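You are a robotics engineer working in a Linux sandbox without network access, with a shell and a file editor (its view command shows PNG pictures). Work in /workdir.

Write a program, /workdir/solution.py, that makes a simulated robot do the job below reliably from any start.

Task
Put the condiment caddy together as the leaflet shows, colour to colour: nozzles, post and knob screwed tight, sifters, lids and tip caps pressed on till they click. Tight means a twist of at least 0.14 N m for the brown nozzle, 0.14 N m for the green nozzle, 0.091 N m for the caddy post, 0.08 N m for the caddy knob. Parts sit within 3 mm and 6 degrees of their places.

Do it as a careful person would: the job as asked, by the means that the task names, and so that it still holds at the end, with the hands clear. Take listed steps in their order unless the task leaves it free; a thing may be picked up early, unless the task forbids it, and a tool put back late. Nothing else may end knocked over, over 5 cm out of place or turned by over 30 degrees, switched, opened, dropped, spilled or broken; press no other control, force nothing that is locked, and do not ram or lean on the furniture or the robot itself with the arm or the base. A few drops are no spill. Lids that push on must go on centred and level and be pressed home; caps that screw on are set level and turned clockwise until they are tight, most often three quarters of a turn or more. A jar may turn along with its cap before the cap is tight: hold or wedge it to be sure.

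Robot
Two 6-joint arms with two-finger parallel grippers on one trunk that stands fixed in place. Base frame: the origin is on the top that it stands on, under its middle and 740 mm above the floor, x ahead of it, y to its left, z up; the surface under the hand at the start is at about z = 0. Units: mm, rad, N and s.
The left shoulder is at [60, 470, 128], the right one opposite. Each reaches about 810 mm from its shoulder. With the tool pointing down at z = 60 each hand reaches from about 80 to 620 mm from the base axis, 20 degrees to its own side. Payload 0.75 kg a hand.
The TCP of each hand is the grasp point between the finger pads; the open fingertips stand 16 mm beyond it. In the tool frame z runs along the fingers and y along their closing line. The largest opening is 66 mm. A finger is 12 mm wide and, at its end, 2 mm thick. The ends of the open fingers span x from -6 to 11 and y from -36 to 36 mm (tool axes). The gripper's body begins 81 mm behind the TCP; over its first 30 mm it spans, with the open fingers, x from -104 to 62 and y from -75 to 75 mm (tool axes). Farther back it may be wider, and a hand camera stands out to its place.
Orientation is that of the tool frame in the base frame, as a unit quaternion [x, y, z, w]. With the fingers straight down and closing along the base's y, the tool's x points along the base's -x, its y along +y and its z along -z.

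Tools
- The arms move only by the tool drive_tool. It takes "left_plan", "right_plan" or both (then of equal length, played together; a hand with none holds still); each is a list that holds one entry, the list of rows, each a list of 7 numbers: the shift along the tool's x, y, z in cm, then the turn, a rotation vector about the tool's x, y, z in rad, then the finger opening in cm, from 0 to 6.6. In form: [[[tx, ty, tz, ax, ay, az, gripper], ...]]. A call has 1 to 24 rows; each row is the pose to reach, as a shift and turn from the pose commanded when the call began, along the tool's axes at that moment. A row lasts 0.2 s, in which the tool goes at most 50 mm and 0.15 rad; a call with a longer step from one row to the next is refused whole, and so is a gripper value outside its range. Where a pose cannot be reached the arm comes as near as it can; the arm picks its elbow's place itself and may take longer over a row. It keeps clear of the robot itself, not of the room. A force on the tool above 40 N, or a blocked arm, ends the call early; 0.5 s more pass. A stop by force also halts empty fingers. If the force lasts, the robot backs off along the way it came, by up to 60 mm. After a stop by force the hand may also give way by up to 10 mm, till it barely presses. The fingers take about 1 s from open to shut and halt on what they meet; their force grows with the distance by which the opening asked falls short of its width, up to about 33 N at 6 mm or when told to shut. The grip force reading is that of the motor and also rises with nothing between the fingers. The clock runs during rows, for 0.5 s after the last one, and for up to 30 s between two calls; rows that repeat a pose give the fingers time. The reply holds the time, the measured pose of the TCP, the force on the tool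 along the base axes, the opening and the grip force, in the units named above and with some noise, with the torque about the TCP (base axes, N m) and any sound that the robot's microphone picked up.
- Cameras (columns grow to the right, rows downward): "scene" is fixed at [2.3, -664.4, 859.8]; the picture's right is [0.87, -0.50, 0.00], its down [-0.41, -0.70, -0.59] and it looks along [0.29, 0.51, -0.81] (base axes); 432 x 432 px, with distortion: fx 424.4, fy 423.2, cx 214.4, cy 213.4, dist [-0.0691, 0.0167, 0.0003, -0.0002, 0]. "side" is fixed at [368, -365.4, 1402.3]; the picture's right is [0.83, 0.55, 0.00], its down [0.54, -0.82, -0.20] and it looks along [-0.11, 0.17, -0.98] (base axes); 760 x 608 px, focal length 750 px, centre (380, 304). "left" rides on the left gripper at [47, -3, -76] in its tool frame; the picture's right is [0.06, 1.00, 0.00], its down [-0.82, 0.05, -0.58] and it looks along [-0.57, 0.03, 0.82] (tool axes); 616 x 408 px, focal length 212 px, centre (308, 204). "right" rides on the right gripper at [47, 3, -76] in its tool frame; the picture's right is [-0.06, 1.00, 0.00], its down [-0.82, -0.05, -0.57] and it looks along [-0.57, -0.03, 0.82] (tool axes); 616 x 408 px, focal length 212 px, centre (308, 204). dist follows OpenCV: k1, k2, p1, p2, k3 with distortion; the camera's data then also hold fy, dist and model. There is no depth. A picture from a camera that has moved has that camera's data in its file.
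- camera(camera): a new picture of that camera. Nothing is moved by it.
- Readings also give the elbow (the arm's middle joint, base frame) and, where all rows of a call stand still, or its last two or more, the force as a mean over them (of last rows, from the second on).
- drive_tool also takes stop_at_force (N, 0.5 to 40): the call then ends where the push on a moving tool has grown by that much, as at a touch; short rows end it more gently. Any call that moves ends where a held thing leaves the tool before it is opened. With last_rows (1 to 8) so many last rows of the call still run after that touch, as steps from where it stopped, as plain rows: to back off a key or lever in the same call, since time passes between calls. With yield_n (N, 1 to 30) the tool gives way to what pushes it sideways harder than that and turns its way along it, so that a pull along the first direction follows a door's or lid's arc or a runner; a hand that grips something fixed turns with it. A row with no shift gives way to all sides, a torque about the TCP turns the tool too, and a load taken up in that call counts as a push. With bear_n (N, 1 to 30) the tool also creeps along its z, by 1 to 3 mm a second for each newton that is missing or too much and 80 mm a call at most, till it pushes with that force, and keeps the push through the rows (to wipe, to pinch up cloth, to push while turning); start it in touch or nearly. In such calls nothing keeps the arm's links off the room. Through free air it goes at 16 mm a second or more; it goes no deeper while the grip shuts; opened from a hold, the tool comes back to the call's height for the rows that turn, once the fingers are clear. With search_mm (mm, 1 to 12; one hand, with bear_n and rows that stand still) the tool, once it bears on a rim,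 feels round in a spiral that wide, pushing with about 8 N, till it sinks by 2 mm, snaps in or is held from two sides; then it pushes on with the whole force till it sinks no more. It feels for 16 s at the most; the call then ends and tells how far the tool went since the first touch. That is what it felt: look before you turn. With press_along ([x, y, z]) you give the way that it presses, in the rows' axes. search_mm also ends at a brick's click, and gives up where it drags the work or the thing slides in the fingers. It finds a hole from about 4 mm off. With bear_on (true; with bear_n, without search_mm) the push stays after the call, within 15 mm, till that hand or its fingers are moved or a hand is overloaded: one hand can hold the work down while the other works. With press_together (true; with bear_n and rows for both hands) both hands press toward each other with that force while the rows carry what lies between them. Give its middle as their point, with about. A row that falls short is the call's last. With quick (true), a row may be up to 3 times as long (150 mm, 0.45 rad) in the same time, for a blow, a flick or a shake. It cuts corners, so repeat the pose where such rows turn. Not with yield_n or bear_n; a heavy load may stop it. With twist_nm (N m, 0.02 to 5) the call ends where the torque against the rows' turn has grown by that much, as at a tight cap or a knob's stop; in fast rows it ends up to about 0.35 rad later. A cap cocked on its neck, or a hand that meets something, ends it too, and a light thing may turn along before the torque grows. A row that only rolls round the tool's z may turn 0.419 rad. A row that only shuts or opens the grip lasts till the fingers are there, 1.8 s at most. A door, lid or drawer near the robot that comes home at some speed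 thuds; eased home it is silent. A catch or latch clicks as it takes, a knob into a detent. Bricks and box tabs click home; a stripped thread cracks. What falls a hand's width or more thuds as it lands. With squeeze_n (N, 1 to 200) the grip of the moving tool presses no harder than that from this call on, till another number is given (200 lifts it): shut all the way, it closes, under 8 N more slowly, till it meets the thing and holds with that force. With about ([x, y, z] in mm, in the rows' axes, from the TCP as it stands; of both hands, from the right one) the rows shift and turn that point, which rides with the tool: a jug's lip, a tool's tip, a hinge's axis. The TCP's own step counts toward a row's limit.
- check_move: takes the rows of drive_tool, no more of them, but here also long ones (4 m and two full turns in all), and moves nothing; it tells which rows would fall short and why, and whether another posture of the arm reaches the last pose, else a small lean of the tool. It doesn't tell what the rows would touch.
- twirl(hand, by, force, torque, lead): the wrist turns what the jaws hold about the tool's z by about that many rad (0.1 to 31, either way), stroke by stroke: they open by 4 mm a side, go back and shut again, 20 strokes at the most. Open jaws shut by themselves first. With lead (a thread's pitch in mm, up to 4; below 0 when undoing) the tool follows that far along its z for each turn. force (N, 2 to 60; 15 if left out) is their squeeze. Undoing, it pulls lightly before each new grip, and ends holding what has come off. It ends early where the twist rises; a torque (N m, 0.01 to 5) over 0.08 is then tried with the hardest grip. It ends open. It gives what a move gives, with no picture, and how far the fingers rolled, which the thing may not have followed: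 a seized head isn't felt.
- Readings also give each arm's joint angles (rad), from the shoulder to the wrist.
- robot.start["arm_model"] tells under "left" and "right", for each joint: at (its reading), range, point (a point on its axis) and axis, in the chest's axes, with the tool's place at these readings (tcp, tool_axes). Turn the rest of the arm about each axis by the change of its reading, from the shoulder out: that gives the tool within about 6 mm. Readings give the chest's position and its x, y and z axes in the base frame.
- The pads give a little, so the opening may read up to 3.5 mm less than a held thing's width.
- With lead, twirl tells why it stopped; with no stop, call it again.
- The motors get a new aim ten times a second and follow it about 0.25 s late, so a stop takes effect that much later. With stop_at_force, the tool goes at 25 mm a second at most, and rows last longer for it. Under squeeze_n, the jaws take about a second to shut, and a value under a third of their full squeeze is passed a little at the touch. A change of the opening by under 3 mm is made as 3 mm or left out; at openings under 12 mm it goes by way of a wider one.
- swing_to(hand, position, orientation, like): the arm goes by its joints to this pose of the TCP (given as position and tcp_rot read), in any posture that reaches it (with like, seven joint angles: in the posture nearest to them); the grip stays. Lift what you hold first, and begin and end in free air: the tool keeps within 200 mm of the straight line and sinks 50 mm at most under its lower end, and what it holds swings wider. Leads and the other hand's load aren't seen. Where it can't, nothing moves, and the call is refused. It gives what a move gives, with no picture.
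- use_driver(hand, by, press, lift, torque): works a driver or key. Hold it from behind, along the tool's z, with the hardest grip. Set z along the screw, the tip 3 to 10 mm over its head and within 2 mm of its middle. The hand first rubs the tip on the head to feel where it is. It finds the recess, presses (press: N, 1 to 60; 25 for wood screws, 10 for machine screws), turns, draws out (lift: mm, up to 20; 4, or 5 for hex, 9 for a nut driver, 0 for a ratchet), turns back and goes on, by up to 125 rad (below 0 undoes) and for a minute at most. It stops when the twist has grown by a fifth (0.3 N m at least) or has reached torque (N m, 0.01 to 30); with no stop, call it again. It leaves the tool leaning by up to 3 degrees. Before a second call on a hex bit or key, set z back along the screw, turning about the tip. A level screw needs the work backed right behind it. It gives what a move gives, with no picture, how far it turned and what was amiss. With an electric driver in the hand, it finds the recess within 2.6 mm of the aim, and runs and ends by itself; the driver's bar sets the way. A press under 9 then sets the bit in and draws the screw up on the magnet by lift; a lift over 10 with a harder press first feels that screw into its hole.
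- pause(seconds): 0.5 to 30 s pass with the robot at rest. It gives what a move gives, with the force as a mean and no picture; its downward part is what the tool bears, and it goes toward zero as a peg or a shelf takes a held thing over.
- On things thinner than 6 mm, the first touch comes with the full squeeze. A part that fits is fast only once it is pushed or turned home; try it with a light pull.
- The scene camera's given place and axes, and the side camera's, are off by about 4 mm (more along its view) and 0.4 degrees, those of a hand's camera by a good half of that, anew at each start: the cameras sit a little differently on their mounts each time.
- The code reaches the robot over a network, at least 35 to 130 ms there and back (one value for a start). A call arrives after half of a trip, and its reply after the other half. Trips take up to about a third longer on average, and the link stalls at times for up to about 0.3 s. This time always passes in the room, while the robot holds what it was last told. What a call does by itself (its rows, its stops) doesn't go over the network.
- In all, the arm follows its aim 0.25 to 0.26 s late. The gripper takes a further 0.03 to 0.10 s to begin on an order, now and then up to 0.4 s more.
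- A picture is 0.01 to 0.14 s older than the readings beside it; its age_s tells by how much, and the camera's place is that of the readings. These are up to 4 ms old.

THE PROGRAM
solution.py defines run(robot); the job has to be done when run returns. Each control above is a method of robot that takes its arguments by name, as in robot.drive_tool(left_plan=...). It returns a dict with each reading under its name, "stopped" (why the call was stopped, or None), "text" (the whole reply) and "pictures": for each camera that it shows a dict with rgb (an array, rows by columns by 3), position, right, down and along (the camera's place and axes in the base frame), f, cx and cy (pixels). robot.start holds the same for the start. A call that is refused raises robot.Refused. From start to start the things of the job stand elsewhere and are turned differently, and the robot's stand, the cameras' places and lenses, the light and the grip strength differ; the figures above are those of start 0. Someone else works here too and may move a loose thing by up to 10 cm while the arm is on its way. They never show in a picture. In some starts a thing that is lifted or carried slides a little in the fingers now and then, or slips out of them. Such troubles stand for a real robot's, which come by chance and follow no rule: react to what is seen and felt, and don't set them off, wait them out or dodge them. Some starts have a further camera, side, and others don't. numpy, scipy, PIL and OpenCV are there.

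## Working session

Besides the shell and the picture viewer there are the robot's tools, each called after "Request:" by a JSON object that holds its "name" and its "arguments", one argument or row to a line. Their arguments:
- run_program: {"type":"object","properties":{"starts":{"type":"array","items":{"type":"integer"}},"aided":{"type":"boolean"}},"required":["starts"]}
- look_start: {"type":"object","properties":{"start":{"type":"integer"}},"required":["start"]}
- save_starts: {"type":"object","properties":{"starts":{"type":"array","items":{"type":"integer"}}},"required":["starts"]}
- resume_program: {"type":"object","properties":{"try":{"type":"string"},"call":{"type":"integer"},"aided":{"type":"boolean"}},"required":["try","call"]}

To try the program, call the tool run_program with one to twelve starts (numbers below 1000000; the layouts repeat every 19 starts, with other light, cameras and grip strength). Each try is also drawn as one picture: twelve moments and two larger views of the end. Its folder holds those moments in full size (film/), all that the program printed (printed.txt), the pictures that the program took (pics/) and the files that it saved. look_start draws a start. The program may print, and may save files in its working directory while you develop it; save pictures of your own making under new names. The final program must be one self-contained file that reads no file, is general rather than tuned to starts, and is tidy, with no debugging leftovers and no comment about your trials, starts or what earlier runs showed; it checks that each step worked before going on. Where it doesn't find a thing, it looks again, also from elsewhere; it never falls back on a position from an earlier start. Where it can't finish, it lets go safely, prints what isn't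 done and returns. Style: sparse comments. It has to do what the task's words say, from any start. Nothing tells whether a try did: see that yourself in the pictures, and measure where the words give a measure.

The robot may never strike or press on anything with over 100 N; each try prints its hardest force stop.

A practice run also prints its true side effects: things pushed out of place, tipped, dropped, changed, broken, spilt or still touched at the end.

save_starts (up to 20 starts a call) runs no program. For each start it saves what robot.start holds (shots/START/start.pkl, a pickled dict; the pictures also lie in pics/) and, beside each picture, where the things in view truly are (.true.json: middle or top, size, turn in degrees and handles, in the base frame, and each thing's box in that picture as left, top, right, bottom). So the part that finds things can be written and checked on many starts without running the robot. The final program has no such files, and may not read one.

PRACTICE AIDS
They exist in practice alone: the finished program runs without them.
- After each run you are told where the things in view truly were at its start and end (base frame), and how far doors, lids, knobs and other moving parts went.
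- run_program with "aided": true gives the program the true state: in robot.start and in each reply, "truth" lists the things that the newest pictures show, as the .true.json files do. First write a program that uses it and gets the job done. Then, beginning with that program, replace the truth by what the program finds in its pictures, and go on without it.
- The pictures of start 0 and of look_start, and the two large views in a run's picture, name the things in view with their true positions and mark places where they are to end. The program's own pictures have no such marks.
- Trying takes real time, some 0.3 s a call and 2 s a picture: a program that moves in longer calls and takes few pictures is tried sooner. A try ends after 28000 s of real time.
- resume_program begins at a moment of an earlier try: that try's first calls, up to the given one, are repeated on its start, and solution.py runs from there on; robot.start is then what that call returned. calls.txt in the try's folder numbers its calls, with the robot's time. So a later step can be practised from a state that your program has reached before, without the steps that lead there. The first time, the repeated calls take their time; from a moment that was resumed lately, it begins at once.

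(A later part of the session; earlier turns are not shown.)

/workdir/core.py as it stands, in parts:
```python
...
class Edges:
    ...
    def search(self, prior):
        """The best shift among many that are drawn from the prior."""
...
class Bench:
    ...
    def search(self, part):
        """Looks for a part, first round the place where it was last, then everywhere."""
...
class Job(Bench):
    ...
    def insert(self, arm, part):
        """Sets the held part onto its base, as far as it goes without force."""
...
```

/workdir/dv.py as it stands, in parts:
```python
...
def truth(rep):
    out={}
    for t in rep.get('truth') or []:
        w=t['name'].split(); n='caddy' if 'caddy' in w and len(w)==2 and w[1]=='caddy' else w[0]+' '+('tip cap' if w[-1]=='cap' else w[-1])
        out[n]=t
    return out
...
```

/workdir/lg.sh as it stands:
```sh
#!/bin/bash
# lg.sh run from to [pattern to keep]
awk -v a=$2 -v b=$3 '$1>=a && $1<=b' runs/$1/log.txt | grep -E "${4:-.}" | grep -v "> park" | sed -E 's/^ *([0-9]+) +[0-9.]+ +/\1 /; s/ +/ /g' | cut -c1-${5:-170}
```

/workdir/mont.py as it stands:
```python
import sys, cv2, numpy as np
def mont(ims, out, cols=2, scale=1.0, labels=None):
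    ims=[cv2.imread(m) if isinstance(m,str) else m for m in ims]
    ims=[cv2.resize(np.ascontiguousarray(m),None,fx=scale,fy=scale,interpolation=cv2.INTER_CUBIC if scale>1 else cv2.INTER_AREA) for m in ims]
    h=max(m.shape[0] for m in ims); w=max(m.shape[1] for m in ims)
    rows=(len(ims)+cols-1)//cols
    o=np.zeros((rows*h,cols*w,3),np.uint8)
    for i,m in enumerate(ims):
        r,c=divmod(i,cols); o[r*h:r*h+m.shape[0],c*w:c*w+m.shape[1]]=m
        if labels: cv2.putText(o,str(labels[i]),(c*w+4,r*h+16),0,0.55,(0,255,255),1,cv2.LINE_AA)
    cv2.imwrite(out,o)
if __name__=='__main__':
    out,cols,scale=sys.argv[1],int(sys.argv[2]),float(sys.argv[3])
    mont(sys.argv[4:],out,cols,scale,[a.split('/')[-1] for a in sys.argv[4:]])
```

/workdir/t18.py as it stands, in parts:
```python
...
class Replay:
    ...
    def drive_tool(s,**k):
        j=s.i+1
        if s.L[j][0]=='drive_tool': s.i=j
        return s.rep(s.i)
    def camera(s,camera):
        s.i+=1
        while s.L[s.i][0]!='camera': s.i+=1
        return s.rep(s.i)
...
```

```bash
cd /workdir; grep -n -B4 "did not close" runs/025_start42/log.txt | grep -E " w |TROUBLE" | sed -E 's/ +/ /g' | cut -c1-140 | head -30; cat runs/025_start42/printed.txt | cut -c1-100 | head -20
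```

```text
340- 181 229.7 l 1 [345.5 101.1 24.4] tilt [-0. 0.1] q6 -0.90 F [-0.4 0.4 -1.5] T 0.02 w 48.0 
341- 182 230.4 l 1 [345.2 101.4 22.7] tilt [ 0.1 -0.1] q6 -0.90 F [ 2.7 -3.9 -2.2] T 0.08 w 48.0 
342- 183 231.2 l 1 [345.3 101.7 23.2] tilt [ 0.2 -0.1] q6 -0.89 F [ 2.2 -4.4 -1.4] T 0.06 w 48.0 
343- 184 232.9 l 2 [344.9 103.1 23.7] tilt [-0.1 0.1] q6 -0.89 F [ 1.8 -2.7 -0.2] T -0.01 w 40.2 
344: 184 232.9 TROUBLE the fingers did not close on the yellow sifter
364- 197 252.4 l 1 [342.9 103.7 36.7] tilt [0. 0.1] q6 -0.90 F [-1.8 4.2 -0.2] T -0.06 w 50.3 
366- 199 253.8 l 3 [343.8 103.5 25.2] tilt [ 0.3 -0.3] q6 -0.90 F [-0.1 -1.3 0.4] T 0.04 w 50.3 
367- 200 255.5 l 2 [342.7 105.1 23. ] tilt [-0.2 0.3] q6 -0.89 F [-1.2 0.8 2.4] T 0.02 w 40.2 
368: 200 255.5 TROUBLE the fingers did not close on the yellow sifter
472- 270 339.6 r 3 [ 335.1 -433.8 23.2] tilt [ 0.1 -0.1] q6 -0.12 F [-0.2 0.4 1. ] T 0.03 w 48.4 
473- 271 340.3 r 1 [ 334.3 -434.3 23.9] tilt [0. 0.3] q6 -0.12 F [ 3.6 0.6 -1. ] T -0.02 w 48.4 
474- 272 341.1 r 1 [ 334. -434.8 24.6] tilt [-0. 0.1] q6 -0.12 F [ 3.3 0.3 -1.3] T 0.01 w 48.4 
475- 273 342.8 r 2 [ 333.3 -435. 24.3] tilt [-0.1 0.1] q6 -0.12 F [ 2.2 0.8 -0.1] T 0.02 w 40.2 
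476: 273 342.8 TROUBLE the fingers did not close on the red sifter
498- 287 361.7 r 3 [ 329.3 -437.6 25.1] tilt [0. 0.2] q6 0.65 F [0.9 0.1 1.5] T -0.02 w 50.3 
499- 288 362.4 r 1 [ 328.7 -437.8 23.7] tilt [0.1 0.2] q6 0.65 F [ 1.7 0.4 -0.7] T 0.01 w 50.3 
500- 289 363.6 r 2 [ 328.3 -437.9 23.6] tilt [0.2 0.2] q6 0.65 F [ 2.8 -0.1 -0.1] T 0.07 w 40.2 
501: 289 363.6 TROUBLE the fingers did not close on the red sifter
631- 376 468.7 r 3 [153. -62.4 32.7] tilt [-0.1 0.1] q6 1.36 F [-0.3 0.7 1.3] T 0.03 w 48.4 
633- 378 470.1 r 3 [151.9 -61.1 20.6] tilt [-0.2 -0.1] q6 1.35 F [1.1 0.5 0.5] T 0.05 w 48.4 
634- 379 471.7 r 2 [151.7 -61.8 19.1] tilt [-0.2 0. ] q6 1.35 F [0.7 0.2 3.3] T -0.01 w 40.2 
635: 379 471.7 TROUBLE the fingers did not close on the grey sifter
655- 391 490.9 r 3 [153.9 -61.2 33.2] tilt [ 0.2 -0.1] q6 1.36 F [0.5 0.1 1.3] T 0.0 w 50.3 
657- 393 492.2 r 3 [154.3 -61.5 19.8] tilt [-0. -0.1] q6 1.35 F [-1. 0.2 2.5] T 0.03 w 50.3 
658- 394 493.9 r 2 [154.7 -61.9 19.3] tilt [-0.2 0. ] q6 1.35 F [-0.4 0.4 2.2] T -0.02 w 40.2 
659: 394 493.9 TROUBLE the fingers did not close on the grey sifter
679- 406 512.8 r 3 [153.7 -62.4 32.8] tilt [0.1 0. ] q6 1.35 F [-0.5 0.7 1.4] T -0.05 w 50.3 
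681- 408 514.1 r 3 [154.3 -61.8 19.8] tilt [0.1 0. ] q6 1.35 F [-0.5 1.2 0.4] T 0.01 w 50.3 
682- 409 515.4 r 2 [154.1 -61.8 19.3] tilt [-0.2 0.1] q6 1.35 F [-0.5 0.7 3.1] T 0.01 w 40.2 
683: 409 515.4 TROUBLE the fingers did not close on the grey sifter
missing after survey []
yellow shaker seated; calls 22-46 t 68 off [ 0.7 -0.2  0.1]
red shaker seated; calls 46-93 t 126 off [ 0.7 -0.4  0. ]
grey shaker seated; calls 93-119 t 157 off [0.  0.8 0.1]
blue shaker seated; calls 119-174 t 220 off [0.5 0.5 0. ]
Setback: the fingers did not close on the yellow sifter.
Setback: the fingers did not close on the yellow sifter.
yellow sifter seated; calls 203-265 t 333 off [ 0.1 -0.1  0.2]
Setback: the fingers did not close on the red sifter.
Setback: the fingers did not close on the red sifter.
red sifter seated; calls 292-340 t 420 off [0.2 0.  0.3]
Setback: the fingers did not close on the grey sifter.
Setback: the fingers did not close on the grey sifter.
Setback: the fingers did not close on the grey sifter.
grey sifter seated; calls 412-451 t 563 off [ 0.2 -0.1  0.2]
Setback: the fingers did not close on the blue sifter.
blue sifter seated; calls 461-499 t 620 off [-0.   0.1  0.2]
yellow lid seated; calls 499-549 t 679 off [ 0.  -0.   0.4]
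red lid seated; calls 549-577 t 707 off [ 0.3 -0.1  0.4]
grey lid seated; calls 577-606 t 738 off [0.1 0.  0.2]
```

```bash
cd /workdir; for r in 21 42 65 85; do echo == $r; grep "in hand" runs/025_start$r/log.txt | python3 -c "
import sys,re
o=[]
for l in sys.stdin:
    m=re.search(r'(\d+) .* in hand (.*?) ([0-9.]+|None) \[(.*?)\] -> \[(.*?)\] axis \[(.*?)\] -> \[(.*?)\]',l)
    a,b,c,d=[[float(x) for x in m.group(i).split()] for i in (4,5,6,7)]
    o.append(f'{l.split()[0]} {m.group(2).split()[-1]} q{m.group(3)} dx{b[0]-a[0]:.1f} dz{b[2]-a[2]:.1f} t{d[0]-c[0]:.0f}')
print('; '.join(o))"; done
```

```text
== 21
31 shaker q0.53 dx-0.7 dz-0.4 t0; 56 shaker q0.52 dx-0.4 dz-0.1 t0; 75 shaker q0.59 dx-0.2 dz0.0 t0; 99 shaker q0.64 dx0.1 dz-0.2 t0; 126 shaker q0.66 dx0.2 dz-0.2 t0; 148 shaker q0.61 dx-0.2 dz-0.3 t0; 178 sifter q0.89 dx-0.3 dz0.0 t0; 180 sifter q0.88 dx0.5 dz3.6 t-2; 199 sifter q0.88 dx-0.1 dz0.0 t-0; 229 sifter q0.91 dx-0.5 dz0.0 t0; 257 sifter q0.84 dx-0.3 dz-0.1 t0; 279 sifter q0.78 dx0.0 dz0.1 t0; 309 sifter q0.89 dx-0.3 dz0.1 t-0; 338 lid q0.73 dx0.3 dz-0.1 t-0; 358 lid q0.84 dx0.2 dz-0.4 t-0; 386 lid q0.67 dx0.6 dz-0.1 t0; 414 lid q0.66 dx0.0 dz-0.3 t0; 444 lid q0.83 dx-0.1 dz-0.4 t0; 467 lid q0.78 dx0.2 dz-0.4 t0; 498 cruet q0.79 dx1.2 dz-0.2 t0; 519 cruet q0.77 dx-0.1 dz0.0 t0; 548 cruet q0.74 dx0.2 dz-0.4 t0; 571 nozzle q0.73 dx0.1 dz-0.1 t0; 633 nozzle q0.46 dx-0.1 dz-0.1 t0; 709 cap q0.68 dx-0.1 dz-0.2 t0; 732 cap q0.9 dx0.4 dz-0.1 t0; 758 cap q0.84 dx-0.3 dz-0.3 t0; 778 cap q0.82 dx0.3 dz0.0 t-0; 803 post q0.43 dx0.0 dz0.0 t0; 899 post q0.34 dx0.0 dz0.0 t0
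== 42
31 shaker q0.53 dx-1.0 dz-0.4 t0; 57 shaker q0.56 dx-0.5 dz-0.5 t0; 77 shaker q0.58 dx-0.3 dz-0.2 t0; 102 shaker q0.51 dx0.1 dz-0.5 t0; 128 shaker q0.61 dx-0.1 dz0.0 t0; 148 shaker q0.58 dx0.0 dz-0.2 t0; 219 sifter q0.86 dx-0.4 dz0.2 t-0; 240 sifter q0.87 dx0.4 dz0.1 t-0; 307 sifter q0.87 dx-0.3 dz0.5 t-0; 360 sifter q0.54 dx0.0 dz0.1 t0; 429 sifter q0.73 dx0.3 dz-0.1 t-0; 431 sifter q0.71 dx-0.1 dz3.9 t-1; 476 sifter q0.84 dx-0.6 dz0.3 t-0; 508 lid q0.75 dx0.0 dz-0.2 t-0; 531 lid q0.79 dx0.4 dz-0.3 t-0; 558 lid q0.87 dx-0.1 dz-0.3 t0; 587 lid q0.64 dx0.1 dz0.0 t-0; 615 lid q0.79 dx-0.1 dz-0.1 t0; 636 lid q0.8 dx0.2 dz-0.3 t0; 667 cruet q0.74 dx0.1 dz-0.4 t0; 691 cruet q0.71 dx-0.3 dz0.0 t0; 718 cruet q0.71 dx0.5 dz-0.1 t0; 744 nozzle q0.71 dx-0.3 dz-0.2 t0; 805 nozzle q0.64 dx0.4 dz0.2 t0; 877 cap q0.64 dx1.4 dz0.3 t0; 903 cap q0.6 dx1.1 dz0.3 t0; 925 cap q0.88 dx0.3 dz0.0 t0; 957 cap q0.74 dx0.2 dz0.0 t-0; 985 post q0.6 dx0.6 dz0.1 t-0; 1066 knob q0.76 dx-0.1 dz-0.2 t0; 1091 knob q0.6 dx0.0 dz-0.2 t0
== 65
30 shaker q0.57 dx-0.6 dz-0.2 t0; 56 shaker q0.64 dx-0.1 dz-0.3 t0; 76 shaker q0.56 dx-1.1 dz-0.4 t0; 105 shaker q0.63 dx0.5 dz-0.1 t-0; 135 shaker q0.57 dx0.9 dz-0.2 t0; 158 shaker q0.61 dx-0.7 dz-0.3 t0; 186 sifter q0.77 dx-0.5 dz0.1 t0; 209 sifter q0.88 dx-0.8 dz-0.1 t0; 244 sifter q0.9 dx-0.6 dz0.0 t-0; 273 sifter q0.82 dx-0.4 dz0.0 t0; 293 sifter q0.8 dx-0.4 dz0.2 t0; 322 sifter q0.88 dx-0.6 dz0.0 t0; 352 lid q0.71 dx-0.1 dz-0.1 t0; 372 lid q0.81 dx0.1 dz-0.4 t0; 401 lid q0.89 dx0.0 dz-0.2 t0; 437 lid q0.74 dx-0.3 dz-0.4 t0; 470 lid q0.72 dx-0.6 dz-0.7 t0; 491 lid q0.77 dx0.1 dz-0.5 t0; 529 cruet q0.73 dx0.1 dz0.0 t0; 550 cruet q0.77 dx-1.0 dz-0.2 t0; 578 cruet q0.74 dx-1.2 dz-0.5 t0; 603 nozzle q0.76 dx-0.6 dz-0.3 t0; 668 nozzle q0.75 dx0.6 dz0.0 t0; 754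 cap q0.86 dx-0.6 dz-0.3 t0; 774 cap q0.9 dx0.1 dz-0.2 t-0; 808 cap q0.79 dx0.1 dz-0.2 t-0; 841 post q0.68 dx0.3 dz0.1 t0
== 85
33 shaker q0.54 dx-0.6 dz-0.2 t0; 59 shaker q0.73 dx-0.1 dz-0.1 t0; 83 shaker q0.57 dx1.0 dz-0.1 t0; 108 shaker q0.61 dx0.1 dz-0.1 t0; 135 shaker q0.65 dx0.0 dz-0.1 t0; 155 shaker q0.63 dx-0.4 dz-0.1 t0; 186 sifter q0.88 dx-0.3 dz0.3 t0; 208 sifter q0.88 dx0.0 dz0.2 t0; 239 sifter q0.9 dx-1.4 dz0.0 t-0; 272 sifter q0.83 dx0.0 dz0.2 t0; 294 sifter q0.76 dx-0.7 dz0.2 t0; 325 sifter q0.87 dx-1.2 dz0.2 t0; 354 lid q0.8 dx0.1 dz0.1 t-0; 377 lid q0.87 dx0.0 dz-0.5 t-0; 407 lid q0.85 dx0.1 dz-0.3 t0; 436 lid q0.7 dx-0.3 dz-0.3 t-0; 464 lid q0.83 dx-0.2 dz-0.2 t0; 487 lid q0.81 dx0.0 dz-0.2 t0; 520 cruet q0.76 dx0.8 dz-0.1 t0; 538 cruet q0.77 dx-0.3 dz0.2 t0; 564 cruet q0.75 dx0.1 dz0.0 t0; 589 nozzle q0.76 dx-0.1 dz0.0 t0; 652 nozzle q0.58 dx-0.4 dz0.0 t0; 715 cap q0.91 dx-1.0 dz-0.3 t0; 736 cap q0.89 dx0.0 dz-0.2 t-0; 762 cap q0.66 dx-1.5 dz0.0 t-0; 786 cap q0.85 dx0.1 dz-0.1 t0; 821 post q0.62 dx0.0 dz0.2 t0; 890 knob q0.82 dx-0.2 dz-0.3 t-0; 914 knob q0.68 dx-0.5 dz-0.2 t0
```

```bash
cd /workdir; cat > solution.py <<'E'
import sys; sys.path.insert(0,'/workdir')
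import numpy as np, cv2
from dv import truth
def run(robot):
    def go(rows,**k):
        rep=robot.drive_tool(right_plan=[rows],**k)
        print(rows[-1],rep['t'],rep['right_position'],rep['right_force'],rep['right_gripper_width'],[(k.split()[-1],[int(x) for x in t['centre']],t.get('tilt')) for k,t in truth(rep).items() if 'blue' in k],[l for l in rep['text'].split('\n') if 'heard' in l])
    def pic(n): cv2.imwrite(f'x{n}.png',robot.camera(camera='right')['pictures']['right']['rgb'][...,::-1])
    z=[0,0,0,0,0,0]
    pic(0)
    go([z+[5.09]]*2); pic(1)
    for i in range(3): go([z+[5.09]]*3)
    pic(2)
    go([z+[5.6]]*2); pic(3)
    go([z+[6.2]]*2); pic(4)
    for i in range(6): go([[0,0,-.4,0,0,0,6.2]])
    pic(5)
E
```

```text
(no output)
```

Request:
{"name": "resume_program", "arguments": {
  "try": "025_start65",
  "call": 513,
  "aided": true
}}

```text
start 65: the program ran to its end; ended at 603 s after 18 calls; force stops 0; side effects: caddy salt top is still touched; picture: runs/026_start65/film.png
truly, at the start (base frame, mm): condiment caddy middle [339.0, -145.0, 16.0], turned -91.0 degrees; blue salt shaker middle [424.0, 240.0, 38.0], turned -102.0 degrees; grey pepper shaker middle [424.0, -380.0, 38.0], turned -78.0 degrees; brown soy sauce cruet middle [424.0, -450.0, 59.0], turned -114.0 degrees; red chilli shaker middle [425.0, 164.0, 38.0], turned -6.0 degrees; yellow garlic shaker middle [350.0, -520.0, 38.0], turned -78.0 degrees; green vinegar cruet middle [415.0, 37.0, 59.0], turned -114.0 degrees; blue sifter middle [276.0, -380.0, 11.0], turned 90.0 degrees; blue shaker lid middle [276.0, 100.0, 14.0], turned 90.0 degrees; grey sifter middle [276.0, 170.0, 11.0], turned 90.0 degrees; grey shaker lid middle [350.0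, -310.0, 14.0], turned 90.0 degrees; brown nozzle middle [276.0, 30.0, 22.0], turned 90.0 degrees; brown tip cap middle [276.0, -450.0, 17.0], turned 90.0 degrees; red sifter middle [350.0, -450.0, 11.0], turned 90.0 degrees; red shaker lid middle [276.0, -310.0, 14.0], turned 90.0 degrees; yellow sifter middle [350.0, 100.0, 11.0], turned 90.0 degrees
truly, at the end (base frame, mm): condiment caddy middle [339.0, -145.0, 16.0], turned -91.0 degrees; blue salt shaker middle [287.0, -114.0, 63.0], turned -60.0 degrees; grey pepper shaker middle [286.0, -174.0, 50.0], turned -17.0 degrees; brown soy sauce cruet middle [424.0, -450.0, 59.0], turned -114.0 degrees; red chilli shaker middle [339.0, -205.0, 50.0], turned 9.0 degrees; yellow garlic shaker middle [340.0, -85.0, 50.0], turned -80.0 degrees; green vinegar cruet middle [415.0, 37.0, 59.0], turned -114.0 degrees; blue sifter middle [293.0, -119.0, 93.0], turned 85.0 degrees; blue shaker lid middle [294.0, -121.0, 100.0], turned 131.0 degrees; grey sifter middle [286.0, -174.0, 81.0], turned 92.0 degrees; grey shaker lid middle [286.0, -174.0, 87.0], turned 135.0 degrees; brown nozzle middle [276.0, 30.0, 22.0], turned 90.0 degrees; brown tip cap middle [276.0, -450.0, 17.0], turned 90.0 degrees; red sifter middle [339.0, -205.0, 81.0], turned 122.0 degrees; red shaker lid middle [339.0, -205.0, 87.0], turned 119.0 degrees; yellow sifter middle [340.0, -85.0, 81.0], turned 164.0 degrees
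[0, 0, 0, 0, 0, 0, 5.09] 592.7 [289.9, -112.2, 94.3] [-0.2, -0.5, -0.2] 50.9 [('shaker', [286, -112, 51], 3), ('sifter', [285, -111, 82], 3), ('lid', [285, -111, 89], 3)] []
[0, 0, 0, 0, 0, 0, 5.09] 593.9 [289.9, -112.2, 94.3] [0.9, -1.2, -0.1] 50.9 [('shaker', [286, -112, 52], 4), ('sifter', [285, -111, 82], 3), ('lid', [285, -110, 89], 3)] []
[0, 0, 0, 0, 0, 0, 5.09] 595.0 [289.9, -112.1, 94.3] [0.5, -2.5, -1.3] 50.9 [('shaker', [286, -112, 52], 4), ('sifter', [285, -111, 82], 4), ('lid', [285, -110, 89], 3)] []
[0, 0, 0, 0, 0, 0, 5.09] 596.2 [289.9, -112.0, 94.4] [-0.8, -1.5, -0.5] 50.9 [('shaker', [286, -112, 52], 4), ('sifter', [285, -111, 82], 4), ('lid', [285, -110, 89], 4)] []
[0, 0, 0, 0, 0, 0, 5.6] 597.2 [290.1, -111.9, 94.4] [0.7, -0.6, -1.3] 55.8 [('shaker', [286, -112, 53], 6), ('sifter', [284, -109, 83], 6), ('lid', [283, -108, 90], 6)] []
[0, 0, 0, 0, 0, 0, 6.2] 598.4 [290.4, -111.4, 94.5] [0.1, 0.8, -0.1] 61.7 [('shaker', [285, -111, 54], 9), ('sifter', [282, -107, 84], 9), ('lid', [282, -106, 91], 9)] []
[0, 0, -0.4, 0, 0, 0, 6.2] 599.2 [289.5, -112.6, 94.4] [-0.7, -1.4, -2.6] 61.7 [('shaker', [284, -111, 54], 8), ('sifter', [281, -108, 84], 8), ('lid', [281, -107, 91], 8)] []
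[0, 0, -0.4, 0, 0, 0, 6.2] 600.0 [288.7, -114.1, 94.9] [-0.3, -0.4, -2.4] 61.7 [('shaker', [284, -112, 54], 8), ('sifter', [280, -109, 85], 8), ('lid', [280, -109, 91], 8)] []
[0, 0, -0.4, 0, 0, 0, 6.2] 600.7 [288.2, -114.7, 96.8] [0.7, -0.4, -1.9] 61.7 [('shaker', [284, -112, 56], 8), ('sifter', [280, -110, 87], 8), ('lid', [279, -109, 93], 8)] []
[0, 0, -0.4, 0, 0, 0, 6.2] 601.5 [289.0, -113.9, 101.1] [0.1, -0.6, -2.8] 61.7 [('shaker', [284, -111, 60], 7), ('sifter', [281, -109, 91], 7), ('lid', [280, -108, 97], 7)] []
[0, 0, -0.4, 0, 0, 0, 6.2] 602.2 [289.6, -113.0, 106.4] [0.5, 0.0, -1.9] 61.7 [('shaker', [283, -110, 64], 6), ('sifter', [281, -108, 95], 6), ('lid', [281, -107, 102], 6)] []
[0, 0, -0.4, 0, 0, 0, 6.2] 603.0 [289.4, -113.0, 110.6] [0.2, 1.1, -2.4] 61.7 [('shaker', [283, -110, 65], 8), ('sifter', [286, -113, 96], 8), ('lid', [286, -114, 102], 8)] []
```

```bash
cd /workdir; python3 - <<'E'
import cv2
from mont import mont
mont([cv2.imread(f'runs/026_start65/x{n}.png')[40:240,190:430] for n in (0,1,4,5)],'v/m.png',2,2.8,(0,1,4,5))
E
ls runs/026_start65/film
```

```text
00_0s.png
01_23s.png
02_59s.png
03_95s.png
04_121s.png
05_154s.png
06_191s.png
07_238s.png
08_294s.png
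09_408s.png
10_507s.png
11_603s.png
```

View /workdir/v/m.png

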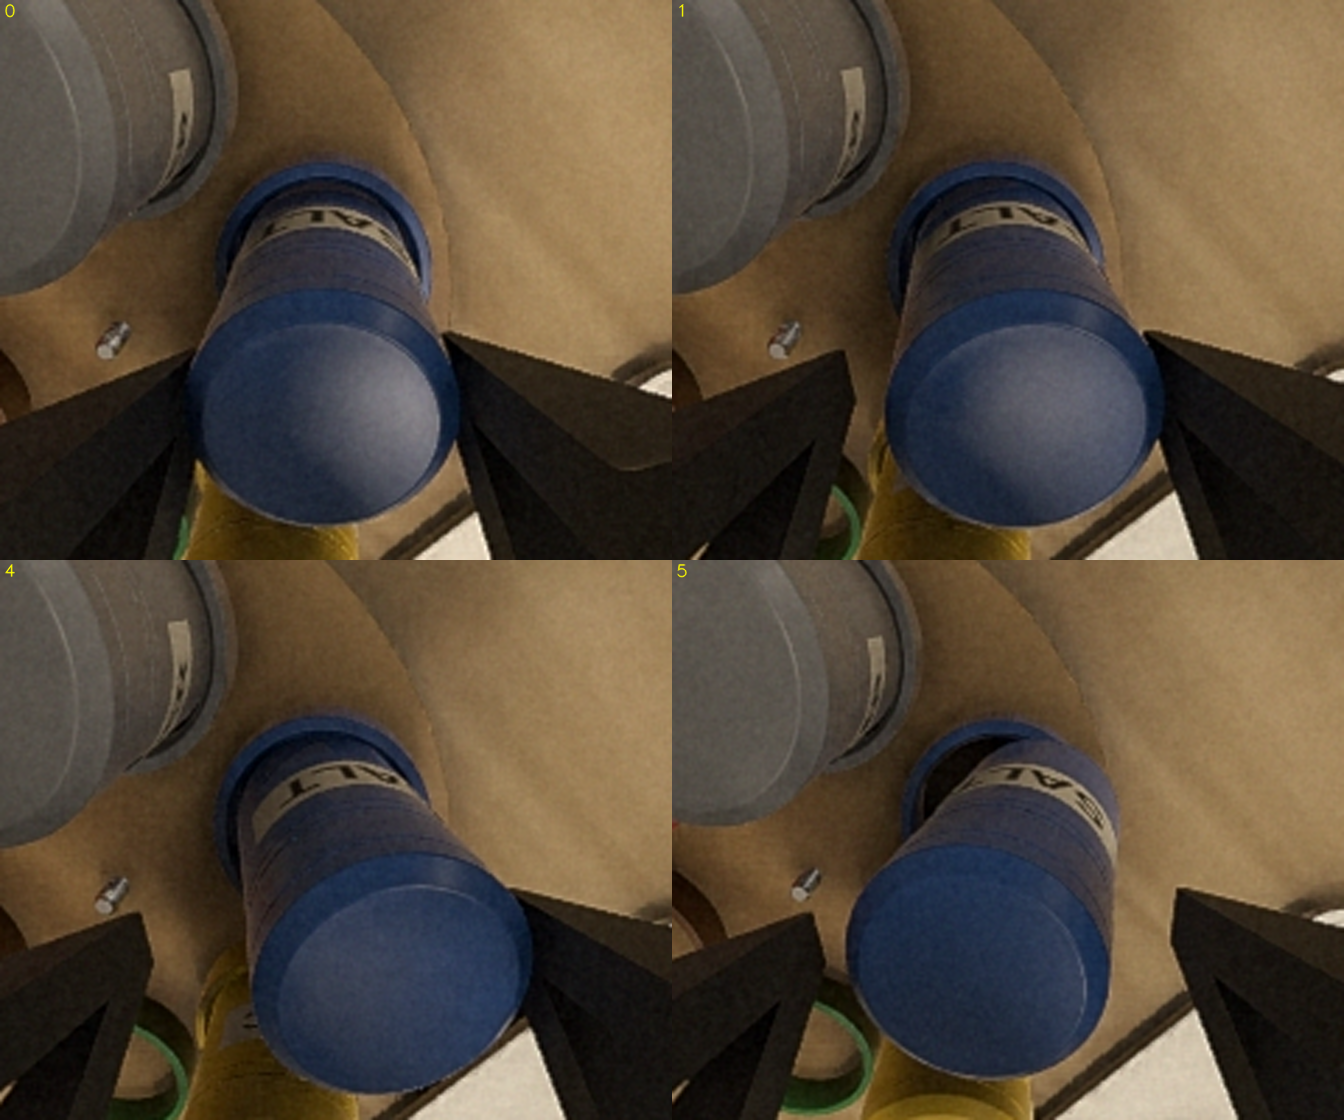

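```bash
cd /workdir; for r in 023_start0 023_start15 023_start5 023_start7 025_start21 025_start42 025_start65 025_start85; do echo -n "$r: "; grep -E "heard: snap|> click" runs/$r/log.txt | sed -E 's/.*> click [a-z]+ [a-z]+ (.*)/\1/; s/.* ([-0-9.]+) *\] T .* w ([0-9.]+) .*/\2(\1N);/' | tr '\n' ' '; echo; done
cat > solution.py <<'E'
import sys; sys.path.insert(0,'/workdir')
import numpy as np, cv2
from dv import truth
def run(robot):
    def go(rows,**k):
        rep=robot.drive_tool(right_plan=[rows],**k)
        print(rows[-1],rep['t'],rep['right_position'],rep['right_force'],rep['right_gripper_width'],[(k.split()[-1],[int(x) for x in t['centre']],t.get('tilt')) for k,t in truth(rep).items() if 'blue' in k and 'sifter' not in k],[l for l in rep['text'].split('\n') if 'heard' in l])
    z=[0,0,0,0,0,0]
    go([z+[5.09]]*2)
    for i in range(6): go([[0,0,.2,0,0,0,5.09]]*2)
    for i in range(4): go([[0,0,-.6,0,0,0,5.09]])
E
```

```text
023_start0: sifter 34.3(18.6N); sifter 34.3(18.1N); sifter 34.3(19.8N); sifter 34.3(19.8N); lid 41.5(11.7N); lid 41.5(11.6N); lid 41.3(9.3N); lid 41.3(11.7N); tip cap 17.9(12.1N); tip cap 17.5(10.2N); 
023_start15: sifter 34.4(17.4N); sifter 34.4(19.6N); sifter 34.3(20.5N); sifter 34.3(19.3N); 41.2(7.6N); lid lid 41.4(13.N); lid 41.2(9.2N); lid 41.3(10.6N); tip cap 17.6(11.6N); 
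023_start5: sifter 34.4(20.1N); sifter 34.4(17.N); sifter 34.5(19.3N); sifter 34.4(20.1N); lid 41.4(12.6N); lid 41.4(13.8N); lid 41.2(11.4N); lid 41.2(10.7N); tip cap 17.8(10.3N); 
023_start7: sifter 34.3(19.5N); sifter 34.3(18.6N); sifter 34.3(17.7N); sifter 34.3(17.8N); lid 41.5(11.1N); lid 41.1(9.3N); lid 41.1(13.9N); lid 41.5(12.3N); 
025_start21: sifter 34.4(18.8N); sifter 34.4(19.6N); sifter 34.4(18.2N); sifter 34.4(16.8N); lid 41.2(10.2N); lid 41.2(14.N); lid 41.2(7.8N); lid 41.2(12.8N); tip cap 17.6(10.1N); tip cap 17.6(10.6N); 
025_start42: sifter 34.3(18.6N); sifter 34.3(18.7N); sifter 34.3(19.N); sifter 34.3(20.1N); lid 41.3(8.7N); lid 41.3(10.4N); lid 41.3(11.8N); lid 41.3(12.2N); tip cap 17.6(8.5N); 17.6(7.5N); tip cap 
025_start65: sifter 34.6(19.6N); sifter 34.6(19.4N); sifter 34.4(19.1N); sifter 34.4(17.8N); lid 41.6(11.1N); 41.6(3.N); lid lid 41.0(12.2N); lid 40.9(10.4N); tip cap 17.8(12.1N); tip cap 17.6(8.6N); 
025_start85: sifter 34.6(18.4N); sifter 34.4(19.8N); sifter 34.3(18.4N); sifter 34.3(19.N); lid 41.4(11.9N); lid 41.3(9.2N); lid 41.2(10.3N); lid 41.3(13.5N); tip cap 17.5(6.1N); tip cap 17.5(11.3N); 
```

Request:
{"name": "resume_program", "arguments": {
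  "try": "025_start65",
  "call": 513,
  "aided": true
}}

```text
start 65: the program ran to its end; ended at 601 s after 11 calls; force stops 0; side effects: none; picture: runs/027_start65/film.png
truly, at the start (base frame, mm): condiment caddy middle [339.0, -145.0, 16.0], turned -91.0 degrees; blue salt shaker middle [424.0, 240.0, 38.0], turned -102.0 degrees; grey pepper shaker middle [424.0, -380.0, 38.0], turned -78.0 degrees; brown soy sauce cruet middle [424.0, -450.0, 59.0], turned -114.0 degrees; red chilli shaker middle [425.0, 164.0, 38.0], turned -6.0 degrees; yellow garlic shaker middle [350.0, -520.0, 38.0], turned -78.0 degrees; green vinegar cruet middle [415.0, 37.0, 59.0], turned -114.0 degrees; blue sifter middle [276.0, -380.0, 11.0], turned 90.0 degrees; blue shaker lid middle [276.0, 100.0, 14.0], turned 90.0 degrees; grey sifter middle [276.0, 170.0, 11.0], turned 90.0 degrees; grey shaker lid middle [350.0, -310.0, 14.0], turned 90.0 degrees; brown nozzle middle [276.0, 30.0, 22.0], turned 90.0 degrees; brown tip cap middle [276.0, -450.0, 17.0], turned 90.0 degrees; red sifter middle [350.0, -450.0, 11.0], turned 90.0 degrees; red shaker lid middle [276.0, -310.0, 14.0], turned 90.0 degrees; yellow sifter middle [350.0, 100.0, 11.0], turned 90.0 degrees
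truly, at the end (base frame, mm): condiment caddy middle [339.0, -145.0, 16.0], turned -91.0 degrees; blue salt shaker middle [287.0, -115.0, 50.0], turned -58.0 degrees; grey pepper shaker middle [286.0, -174.0, 50.0], turned -17.0 degrees; brown soy sauce cruet middle [424.0, -450.0, 59.0], turned -114.0 degrees; red chilli shaker middle [339.0, -205.0, 50.0], turned 9.0 degrees; yellow garlic shaker middle [340.0, -85.0, 50.0], turned -80.0 degrees; green vinegar cruet middle [415.0, 37.0, 59.0], turned -114.0 degrees; blue sifter middle [287.0, -115.0, 81.0], turned 88.0 degrees; blue shaker lid middle [287.0, -115.0, 87.0], turned 133.0 degrees; grey sifter middle [286.0, -174.0, 81.0], turned 92.0 degrees; grey shaker lid middle [286.0, -174.0, 87.0], turned 135.0 degrees; brown nozzle middle [276.0, 30.0, 22.0], turned 90.0 degrees; brown tip cap middle [276.0, -450.0, 17.0], turned 90.0 degrees; red sifter middle [339.0, -205.0, 81.0], turned 122.0 degrees; red shaker lid middle [339.0, -205.0, 87.0], turned 119.0 degrees; yellow sifter middle [340.0, -85.0, 81.0], turned 164.0 degrees
[0, 0, 0, 0, 0, 0, 5.09] 592.6 [289.9, -112.2, 94.3] [0.1, -1.7, -0.5] 50.9 [('shaker', [286, -112, 51], 3), ('lid', [285, -111, 89], 3)] []
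[0, 0, 0.2, 0, 0, 0, 5.09] 593.5 [290.2, -111.4, 94.4] [-0.3, -0.4, -0.6] 50.9 [('shaker', [286, -112, 52], 4), ('lid', [285, -110, 89], 4)] []
[0, 0, 0.2, 0, 0, 0, 5.09] 594.5 [291.1, -110.3, 94.4] [-0.8, 0.0, 0.3] 50.9 [('shaker', [287, -112, 52], 5), ('lid', [286, -109, 89], 5)] []
[0, 0, 0.2, 0, 0, 0, 5.09] 595.5 [291.3, -109.9, 94.2] [0.6, -1.0, 0.7] 50.9 [('shaker', [287, -112, 52], 5), ('lid', [286, -108, 89], 5)] []
[0, 0, 0.2, 0, 0, 0, 5.09] 596.4 [291.9, -108.8, 92.8] [0.9, -0.1, 2.0] 50.9 [('shaker', [287, -115, 50], 0), ('lid', [287, -115, 87], 0)] []
[0, 0, 0.2, 0, 0, 0, 5.09] 597.4 [291.4, -109.8, 90.1] [-0.2, 0.3, 1.2] 50.9 [('shaker', [287, -115, 50], 0), ('lid', [287, -115, 87], 0)] []
[0, 0, 0.2, 0, 0, 0, 5.09] 598.3 [291.5, -109.4, 88.8] [0.4, -0.5, 1.8] 50.9 [('shaker', [287, -115, 50], 0), ('lid', [287, -115, 87], 0)] []
[0, 0, -0.6, 0, 0, 0, 5.09] 599.1 [290.4, -111.0, 88.8] [0.5, 1.3, 0.2] 50.9 [('shaker', [287, -115, 50], 0), ('lid', [287, -115, 87], 0)] []
[0, 0, -0.6, 0, 0, 0, 5.09] 599.8 [288.5, -114.0, 88.9] [-0.4, -0.9, -1.7] 50.9 [('shaker', [287, -115, 50], 0), ('lid', [287, -115, 87], 0)] []
[0, 0, -0.6, 0, 0, 0, 5.09] 600.6 [288.9, -113.3, 93.8] [-0.3, -1.1, -1.8] 50.9 [('shaker', [287, -115, 50], 0), ('lid', [287, -115, 87], 0)] []
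[0, 0, -0.6, 0, 0, 0, 5.09] 601.3 [289.1, -112.9, 99.0] [0.2, 0.7, -2.3] 50.9 [('shaker', [287, -115, 50], 0), ('lid', [287, -115, 87], 0)] []
```

```bash
cd /workdir; cat src/d_find.py; cat ed.py; cat build.sh
```

```text
# ---------------------------------------------------------------- finding

def ground(x0, x1, y0, y1, z, step):
    x, y = np.meshgrid(np.arange(x0, x1, step), np.arange(y0, y1, step), indexing='ij')
    return np.dstack([x, y, 0 * x + z])


def band(distance, lo, hi):
    inside = (distance >= lo) & (distance <= hi)
    return inside / inside.sum()


def correlate(image, kernel):
    return cv2.filter2D(image.astype(np.float32), -1, kernel.astype(np.float32), borderType=cv2.BORDER_CONSTANT)


def find_caddy(world, pic, caddy):
    """Finds the caddy by its coloured rings or what stands in them, even if the camera's pose is far off."""
    grid = ground(60, 600, -400, 400, 0, 2.0)
    r = norm(ground(-44, 45, -44, 45, 0, 2.0))
    rings = [i for i, name in enumerate(RINGS) if name not in ('brown', 'grey')]
    maps, layers = [], []
    for i in rings:
        tops = [t.p[2] + 0.85 * t.height for t in world.borne(caddy) if t.colour == RINGS[i] and t.radius > 20]
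        z = max(tops, default=30)
        uv = pic.project(grid + z * UP)
        like = likeness(sample(pic.plain, uv), RINGS[i]) * pic.shows(uv)
        kernels = [band(r, 12 * k, 19 * k) - band(r, 24 * k, 30 * k) if tops else
                   band(r, 21 * k, 26 * k) - band(r, 0, 11 * k) - band(r, 33 * k, 38 * k) for k in (0.87, 1, 1.13)]
        maps.append(np.max([correlate(like, kernel) for kernel in kernels], 0))
        layers.append((RING_CENTRES[i] + z * UP, uv))
    wide = [cv2.dilate(np.clip(m, 0, 0.6), np.ones((7, 7))) + m / 20 for m in maps]
    best = (0,)
    for yaw in np.arange(0, TURN, 0.08):
        for k in (0.87, 1, 1.13):
            cells = (k * RING_CENTRES[rings] @ rot(UP * yaw).T / 2)[:, :2].round().astype(int)
            total = sum(np.roll(m, -c, (0, 1)) for m, c in zip(wide, cells))
            if total.max() > best[0]:
                best = total.max(), yaw, np.array(np.unravel_index(total.argmax(), total.shape)), cells
    if best[0] < 1.6:
        return False
    _, yaw, middle, cells = best
    marks = []
    for (local, uv), m, (a, b) in zip(layers, maps, np.maximum(middle + cells - 5, 0)):
        window = m[a:a + 11, b:b + 11]
        if window.size and window.max() > 0.3:
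            marks.append((local, uv[a:a + 11, b:b + 11].reshape(-1, 2)[window.argmax()]))
    if len(marks) < 3:
        return False
    saved = world.save()
    if caddy in world.things:
        world.stir(caddy, spread(60, 0.01, 1e-5, 0.3))
    else:
        world.put(caddy, grid[tuple(middle)], rot(UP * yaw), spread(60, 0.05, 3e-4, 0.3))
    filled = len(world.borne(caddy)) > 1
    world.begin(pic)
    for noise in (12, 7, 5) if filled else (12, 5, 2):
        J, miss = [], []
        for local, seen in marks:
            X = caddy.p + caddy.R @ local
            J.append(np.transpose(pic.project(X + EYE) - pic.project(X)) @ carry(X - caddy.p)[:3] / noise)
            miss.append((seen - pic.project(X)) / noise)
        J = np.vstack(J)
        world.update(pic, world.gain(pic, caddy, caddy.p), J.T @ J, J.T @ np.concatenate(miss))
    if (world.track(pic, caddy) or 0) > (0.44 if filled else 0.55):
        return True
    world.restore(saved)
    return False


def find_tray(pics, sign):
    """The pose of a tray on one side: a white oblong on a top that isn't white."""
    grid = ground(-100, 760, -800, 800, 9, 4.0)
    total, seen = 0, 0
    for pic in pics:
        uv = pic.project(grid)
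        rgb = sample(pic.plain, uv)
        shown = pic.shows(uv) & (norm(grid - pic.pose()[0]) < 640) & (rgb.max(2) > 0.25)
        total = total + shown * (2 * likeness(rgb, 'white') - 1)
        seen = seen + shown
    white = total / np.maximum(seen, 1)
    best = 0.42, None
    for yaw in np.arange(-TURN / 4, TURN / 4, TURN / 72):
        d = tray_distance(ground(-208, 209, -208, 209, 0, 4.0) @ rot(UP * yaw))
        scores = correlate(white, (band(d, -14, 0) - band(d, 0, 14) + band(d, -999, 0)) / 3)
        scores[(sign * grid[..., 1] < 0) | (grid[..., 0] > 480)] = 0
        if scores.max() > best[0]:
            best = scores.max(), (grid.reshape(-1, 3)[scores.argmax()] * [1, 1, 0], rot(UP * yaw))
    return best[1]


def tray_distance(local):
    """Signed distance to a tray's outline, for points in its frame."""
    d = abs(local[..., :2]) - TRAY_HALF + TRAY_CORNER
    return norm(np.maximum(d, 0)) + np.minimum(d.max(-1), 0) - TRAY_CORNER


def floor_at(world, X):
    """The height of what a loose thing would lie on."""
    z = np.zeros(X.shape[:-1])
    for thing in world.things:
        if thing.kind == 'tray':
            z = np.where(tray_distance((X - thing.p) @ thing.R) < 0, TRAY_FLOOR, z)
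        elif thing.kind == 'caddy':
            z = np.where(norm((X - thing.p)[..., :2]) < thing.radius, DECK, z)
    return z


def unexplained(world, pic, colour):
    """A picture's likeness to a colour, and where it shows neither fingers nor a known part."""
    free = pic.free.copy()
    e = heading(np.arange(20) * TURN / 20)
    eye, axes = pic.pose()
    for thing in world.things:
        p, R = thing.pose()
        for shape, at, tint in thing.pieces:
            if (thing.kind != 'caddy' or tint == colour or tint == 'steel') and (p - eye) @ axes[:, 2] > 10:
                circles = [pic.project(p + (at + (r + 0.7) * e + z * UP) @ R.T).clip(-3000, 3000) for r, z in shape if r > 0]
                for pair in zip(circles, circles[1:]):
                    cv2.fillConvexPoly(free, cv2.convexHull(np.vstack(pair).round().astype(np.int32)), 0)
    return likeness(pic.plain, colour), free


def postures(thing, fallen):
    """The ways in which a thing may rest: its axes and its middle's height."""
    out = [(EYE, thing.height / 2)]
    if thing.kind in ('tip cap', 'shaker', 'cruet', 'post') and (fallen or thing.kind == 'tip cap'):
        count = 12 if thing.kind == 'tip cap' else 24
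        out += [(rot(UP * a) @ rot([0, TURN / 4, 0]), thing.radius) for a in np.arange(count) * TURN / count]
    return out


def outline_scores(pics, maps, thing, R, middles):
    """How well a thing's outline parts its colour from other colours, at many places."""
    total, count = np.zeros(len(middles)), np.zeros(len(middles))
    blocks = np.unique((middles[:, :2] // 48).astype(int), axis=0, return_inverse=True)[1].ravel()
    for block in range(blocks.max() + 1):
        mine = blocks == block
        feet = middles[mine] - R[:, 2] * thing.height / 2
        for pic, (like, free) in zip(pics, maps):
            if norm(pic.pose()[0] - feet.mean(0)) > 480 or not pic.shows(pic.project(middles[mine])).any():
                continue
            eye = (pic.pose()[0] - feet.mean(0)) @ R
            X, T, N, outline, _ = thing.edges(eye, thing.extent / 4 / norm(eye))
            across = unit(np.cross(T, X - eye))
            across *= np.sign((across * N).sum(1))[:, None]
            far = X + 3 * across
            keep = outline & ~cuts(PROFILES[thing.kind], far + 300 * unit(far - eye), eye)
            inner, outer = (pic.project(feet[:, None] + (X + k * across)[keep] @ R.T) for k in (-2.5, 3))
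            known, beside = (sample(free, uv, cv2.INTER_NEAREST) for uv in (inner, outer))
            weight = 1 / (keep.sum() + 1)
            contrast = np.minimum(norm(sample(pic.plain, inner) - sample(pic.plain, outer)) / 0.25, 1)
            inside = sample(like, inner)
            step = inside * contrast if thing.colour in ('steel', 'wood') else inside - sample(like, outer)
            total[mine] += weight * (known * np.where(beside, (step + inside * contrast) / 2, 0.4 * inside)).sum(1)
            count[mine] += weight * known.sum(1)
    return total / (count + 0.5)


def holes(pics, thing, p, R):
    """How spotted the top of a thing is."""
    X = p + (np.vstack([r * heading(np.arange(24) * TURN / 24) for r in (4, 7, 9, 11)]) + thing.height * UP) @ R.T
    marks = []
    for pic in pics:
        uv = pic.project(X)
        if pic.shows(uv).all():
            value = sample(pic.plain, uv).max(1)
            marks.append(1 - np.percentile(value, 6) / np.percentile(value, 60))
    return np.median(marks) if marks else 0.15


def reversed_cap(world, pic, cap):
    """Whether a tip cap is the other way round: its closed end is chamfered, its open one dark inside."""
    ends = [(cap.p, cap.R), (cap.p + cap.height * cap.R[:, 2], cap.R * [1, -1, -1])]
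    fits = [world.fit(pic, cap, *end, cap.leeway(1.5)) for end in ends]
    if not all(fits):
        return False
    facing = unit(pic.pose()[0] - cap.middle()) @ cap.R[:, 2]
    circle = heading(np.arange(16) * TURN / 16) @ cap.R.T
    hole, rim = (np.median(sample(pic.plain, pic.project(ends[int(facing > 0)][0] + r * circle)).sum(1)) for r in (3, 7.6))
    return fits[1][0] - fits[0][0] + 0.08 * facing * np.clip((0.62 - hole / (rim + 1e-3)) / 0.25, -1, 1) > 0.02


def candidates(world, pics, thing, grid, fallen=False):
    """Where a thing may be, as (score, p, R), the best first."""
    maps = [unexplained(world, pic, thing.colour) for pic in pics]
    peaks, kept = [], {}
    for R, lift in postures(thing, fallen):
        if lift not in kept:
            middles = grid + lift * UP
            core = 0.6 * min(thing.radius, lift) * np.vstack([EYE, -EYE[:2]])
            total, count = 0, 0.3
            for pic, (like, free) in zip(pics, maps):
                uv = pic.project(middles[:, None] + core)
                known = sample(free, uv, cv2.INTER_NEAREST) * (norm(middles - pic.pose()[0]) < 480)[:, None]
                total, count = total + (known * sample(like, uv)).mean(1), count + known.mean(1)
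            kept[lift] = middles[total / count > (0.2 if thing.colour == 'steel' else 0.4)]
        middles = kept[lift]
        scores = outline_scores(pics, maps, thing, R, middles) if len(middles) else np.zeros(1)
        for _ in range(3):
            i = scores.argmax()
            if scores[i] > 0.15:
                peaks.append((scores[i], middles[i] - R[:, 2] * thing.height / 2, R))
                scores[norm(middles - middles[i]) < thing.radius] = 0
    peaks.sort(key=lambda peak: -peak[0])
    out = []
    for score, p, R in peaks[:3 if len(kept) == 1 else 7]:
        if score < 0.6 * peaks[0][0]:
            break
        prior = spread(2.0, 0.4, 0.002, 0.15 if R[2, 2] < 0.5 else 1e-4)
        fits = [fit for fit in (world.fit(pic, thing, p, R, prior) for pic in pics) if fit]
        quality = sum(fit[0] * fit[1] for fit in fits) / (sum(fit[1] for fit in fits) + 10)
        score = 0.6 * quality + 0.4 * score
        if thing.kind in ('lid', 'sifter'):
            spotted = np.clip((holes(pics, thing, p, R) - 0.08) / 0.14, 0, 1)
            score -= 0.25 * (spotted if thing.kind == 'lid' else 1 - spotted)
        out.append((score, p, R))
    return sorted(out, key=lambda c: -c[0])
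def sub(path, old, new, count=1):
    path={'a':'src/a_base.py','b':'src/b_vision.py','c':'src/c_arm.py','d':'src/d_find.py','e':'src/e_plan.py','f':'src/f_bench.py','g':'src/g_job.py'}.get(path,path)
    s=open(path).read(); assert old in s,(path,old); open(path,'w').write(s.replace(old,new,count))
def cut(path, start, end, new):
    path={'a':'src/a_base.py','b':'src/b_vision.py','c':'src/c_arm.py','d':'src/d_find.py','e':'src/e_plan.py','f':'src/f_bench.py','g':'src/g_job.py'}.get(path,path)
    s=open(path).read(); i=s.index(start); j=s.index(end,i) if end else len(s); open(path,'w').write(s[:i]+new+s[j:])
#!/bin/bash
cd /workdir; cat src/[a-z]_*.py > core.py
```

```bash
cd /workdir; ./lg.sh 025_start65 880 1010 "> |= |TROUBLE|in hand|RECAP" 130 | grep -v "lower" | head -60; echo; ./lg.sh 025_start21 866 1014 "> |= |TROUBLE|in hand|RECAP" 130 | grep -v lower | head -60
```

```text
934 TROUBLE the post did not go onto its base
934 > recover
935 > put_away right
936 > set_down right
936 > good_grip post
936 = good_grip Grip(right,post,yaw 0.00,lean 0.00,open 28)
950 > withdraw right post
954 === install post
954 > good_grip post
954 = good_grip Grip(right,post,yaw 0.00,lean 0.00,open 28)
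954 > grasp Grip(right,post,yaw 0.00,lean 0.00,open 28)
958 RECAPTURED post 0.5251388259622897 [149.5 -0.2 0. ] -> [154.1 9.1 0. ]
958 = grasp False
958 > good_grip post
958 = good_grip Grip(right,post,yaw 0.00,lean 0.00,open 28)
958 > grasp Grip(right,post,yaw 0.00,lean 0.00,open 28)
960 = grasp False
960 > search post
967 > detect post [,,] .. True 0.45
967 = detect True
967 > good_grip post
967 > grasp Grip(left,post,yaw 0.00,lean 0.00,open 22)
972 = grasp False
972 > search post
978 > detect post [,,] .. True 0.45
978 = detect True
978 > good_grip post
978 > grasp Grip(left,post,yaw 0.00,lean 0.00,open 28)
982 = grasp False
982 > search post
988 > detect post [,,] .. True 0.45
988 = detect True
988 > good_grip post
988 > grasp Grip(left,post,yaw 0.00,lean 0.00,open 28)
993 = grasp False
993 > search post
999 > detect post [,,] .. True 0.45
999 = detect True
999 > good_grip post
999 > grasp Grip(left,post,yaw 0.00,lean 0.00,open 28)
1004 = grasp False
1004 > search post
1010 > detect post [,,] .. True 0.45
1010 = detect True
1010 > good_grip post
1010 > grasp Grip(left,post,yaw 0.00,lean 0.00,open 28)

866 TROUBLE the post did not go onto its base
866 > recover
867 > put_away right
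868 > set_down right
868 > good_grip post
868 = good_grip Grip(right,post,yaw 0.00,lean 0.00,open 28)
873 TROUBLE the post met something above the table
874 > set_down right
874 > good_grip post
874 = good_grip Grip(right,post,yaw 0.00,lean 0.00,open 28)
878 TROUBLE the post met something above the table
882 === install post
882 > search post
885 RECAPTURED caddy 0.5958592650600232 [ 335.5 -146.1 -0.1] -> [ 332.1 -150.1 -0.1]
889 > detect post [,,] .. True 0.45
889 = detect True
889 > good_grip post
889 = good_grip Grip(right,post,yaw 0.00,lean 0.00,open 28)
889 > grasp Grip(right,post,yaw 0.00,lean 0.00,open 28)
897 = grasp True
897 > lift right post
899 in hand post 0.34 [ -0.7 -0. 120.3] -> [ -0.7 -0. 120.3] axis [0.2 0. ] -> [0.2 0. ]
899 > insert right post
902 > check_caddy right 
902 = check_caddy False
959 TROUBLE the post did not go onto its base
959 > recover
960 > put_away right
961 > set_down right
961 > good_grip post
961 = good_grip Grip(right,post,yaw 0.52,lean 0.00,open 28)
966 TROUBLE the post met something above the table
967 > set_down right
967 > good_grip post
967 = good_grip Grip(right,post,yaw 0.00,lean 0.00,open 28)
971 TROUBLE the post met something above the table
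975 === install post
975 > search post
981 > detect post [,,] .. True 0.45
981 = detect True
981 > good_grip post
981 > grasp Grip(right,post,yaw 0.00,lean 0.00,open 28)
985 = grasp False
985 > search post
991 > detect post [,,] .. True 0.45
991 = detect True
991 > good_grip post
991 > recover
994 === install post
994 > search post
1000 > detect post [,,] .. True 0.45
1000 = detect True
1000 > good_grip post
1000 > recover
1003 === install post
1003 > search post
1010 > detect post [,,] .. True 0.45
1010 = detect True
1010 > good_grip post
1010 > recover
```

```bash
cd /workdir; ls runs/025_start65/ov | tail -32 | tr '\n' ' '; python3 - <<'E'
import cv2
from mont import mont
L=[('65',953),('65',958),('65',960),('65',970),('65',972),('21',894),('21',899),('21',985),('21',1000)]
import os
L=[(r,n) for r,n in L if os.path.exists(f'runs/025_start{r}/ov/{n:04d}.jpg')]
mont([cv2.imread(f'runs/025_start{r}/ov/{n:04d}.jpg')[0:700,200:1040] for r,n in L],'v/m.png',3,0.58,L)
E
```

```text
1294.jpg 1296.jpg 1298.jpg 1300.jpg 1302.jpg 1304.jpg 1306.jpg 1308.jpg 1310.jpg 1312.jpg 1314.jpg 1316.jpg 1318.jpg 1320.jpg 1322.jpg 1324.jpg 1326.jpg 1328.jpg 1330.jpg 1332.jpg 1334.jpg 1336.jpg 1338.jpg 1340.jpg 1342.jpg 1344.jpg 1346.jpg 1348.jpg 1350.jpg 1352.jpg 1354.jpg 1356.jpg 
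```

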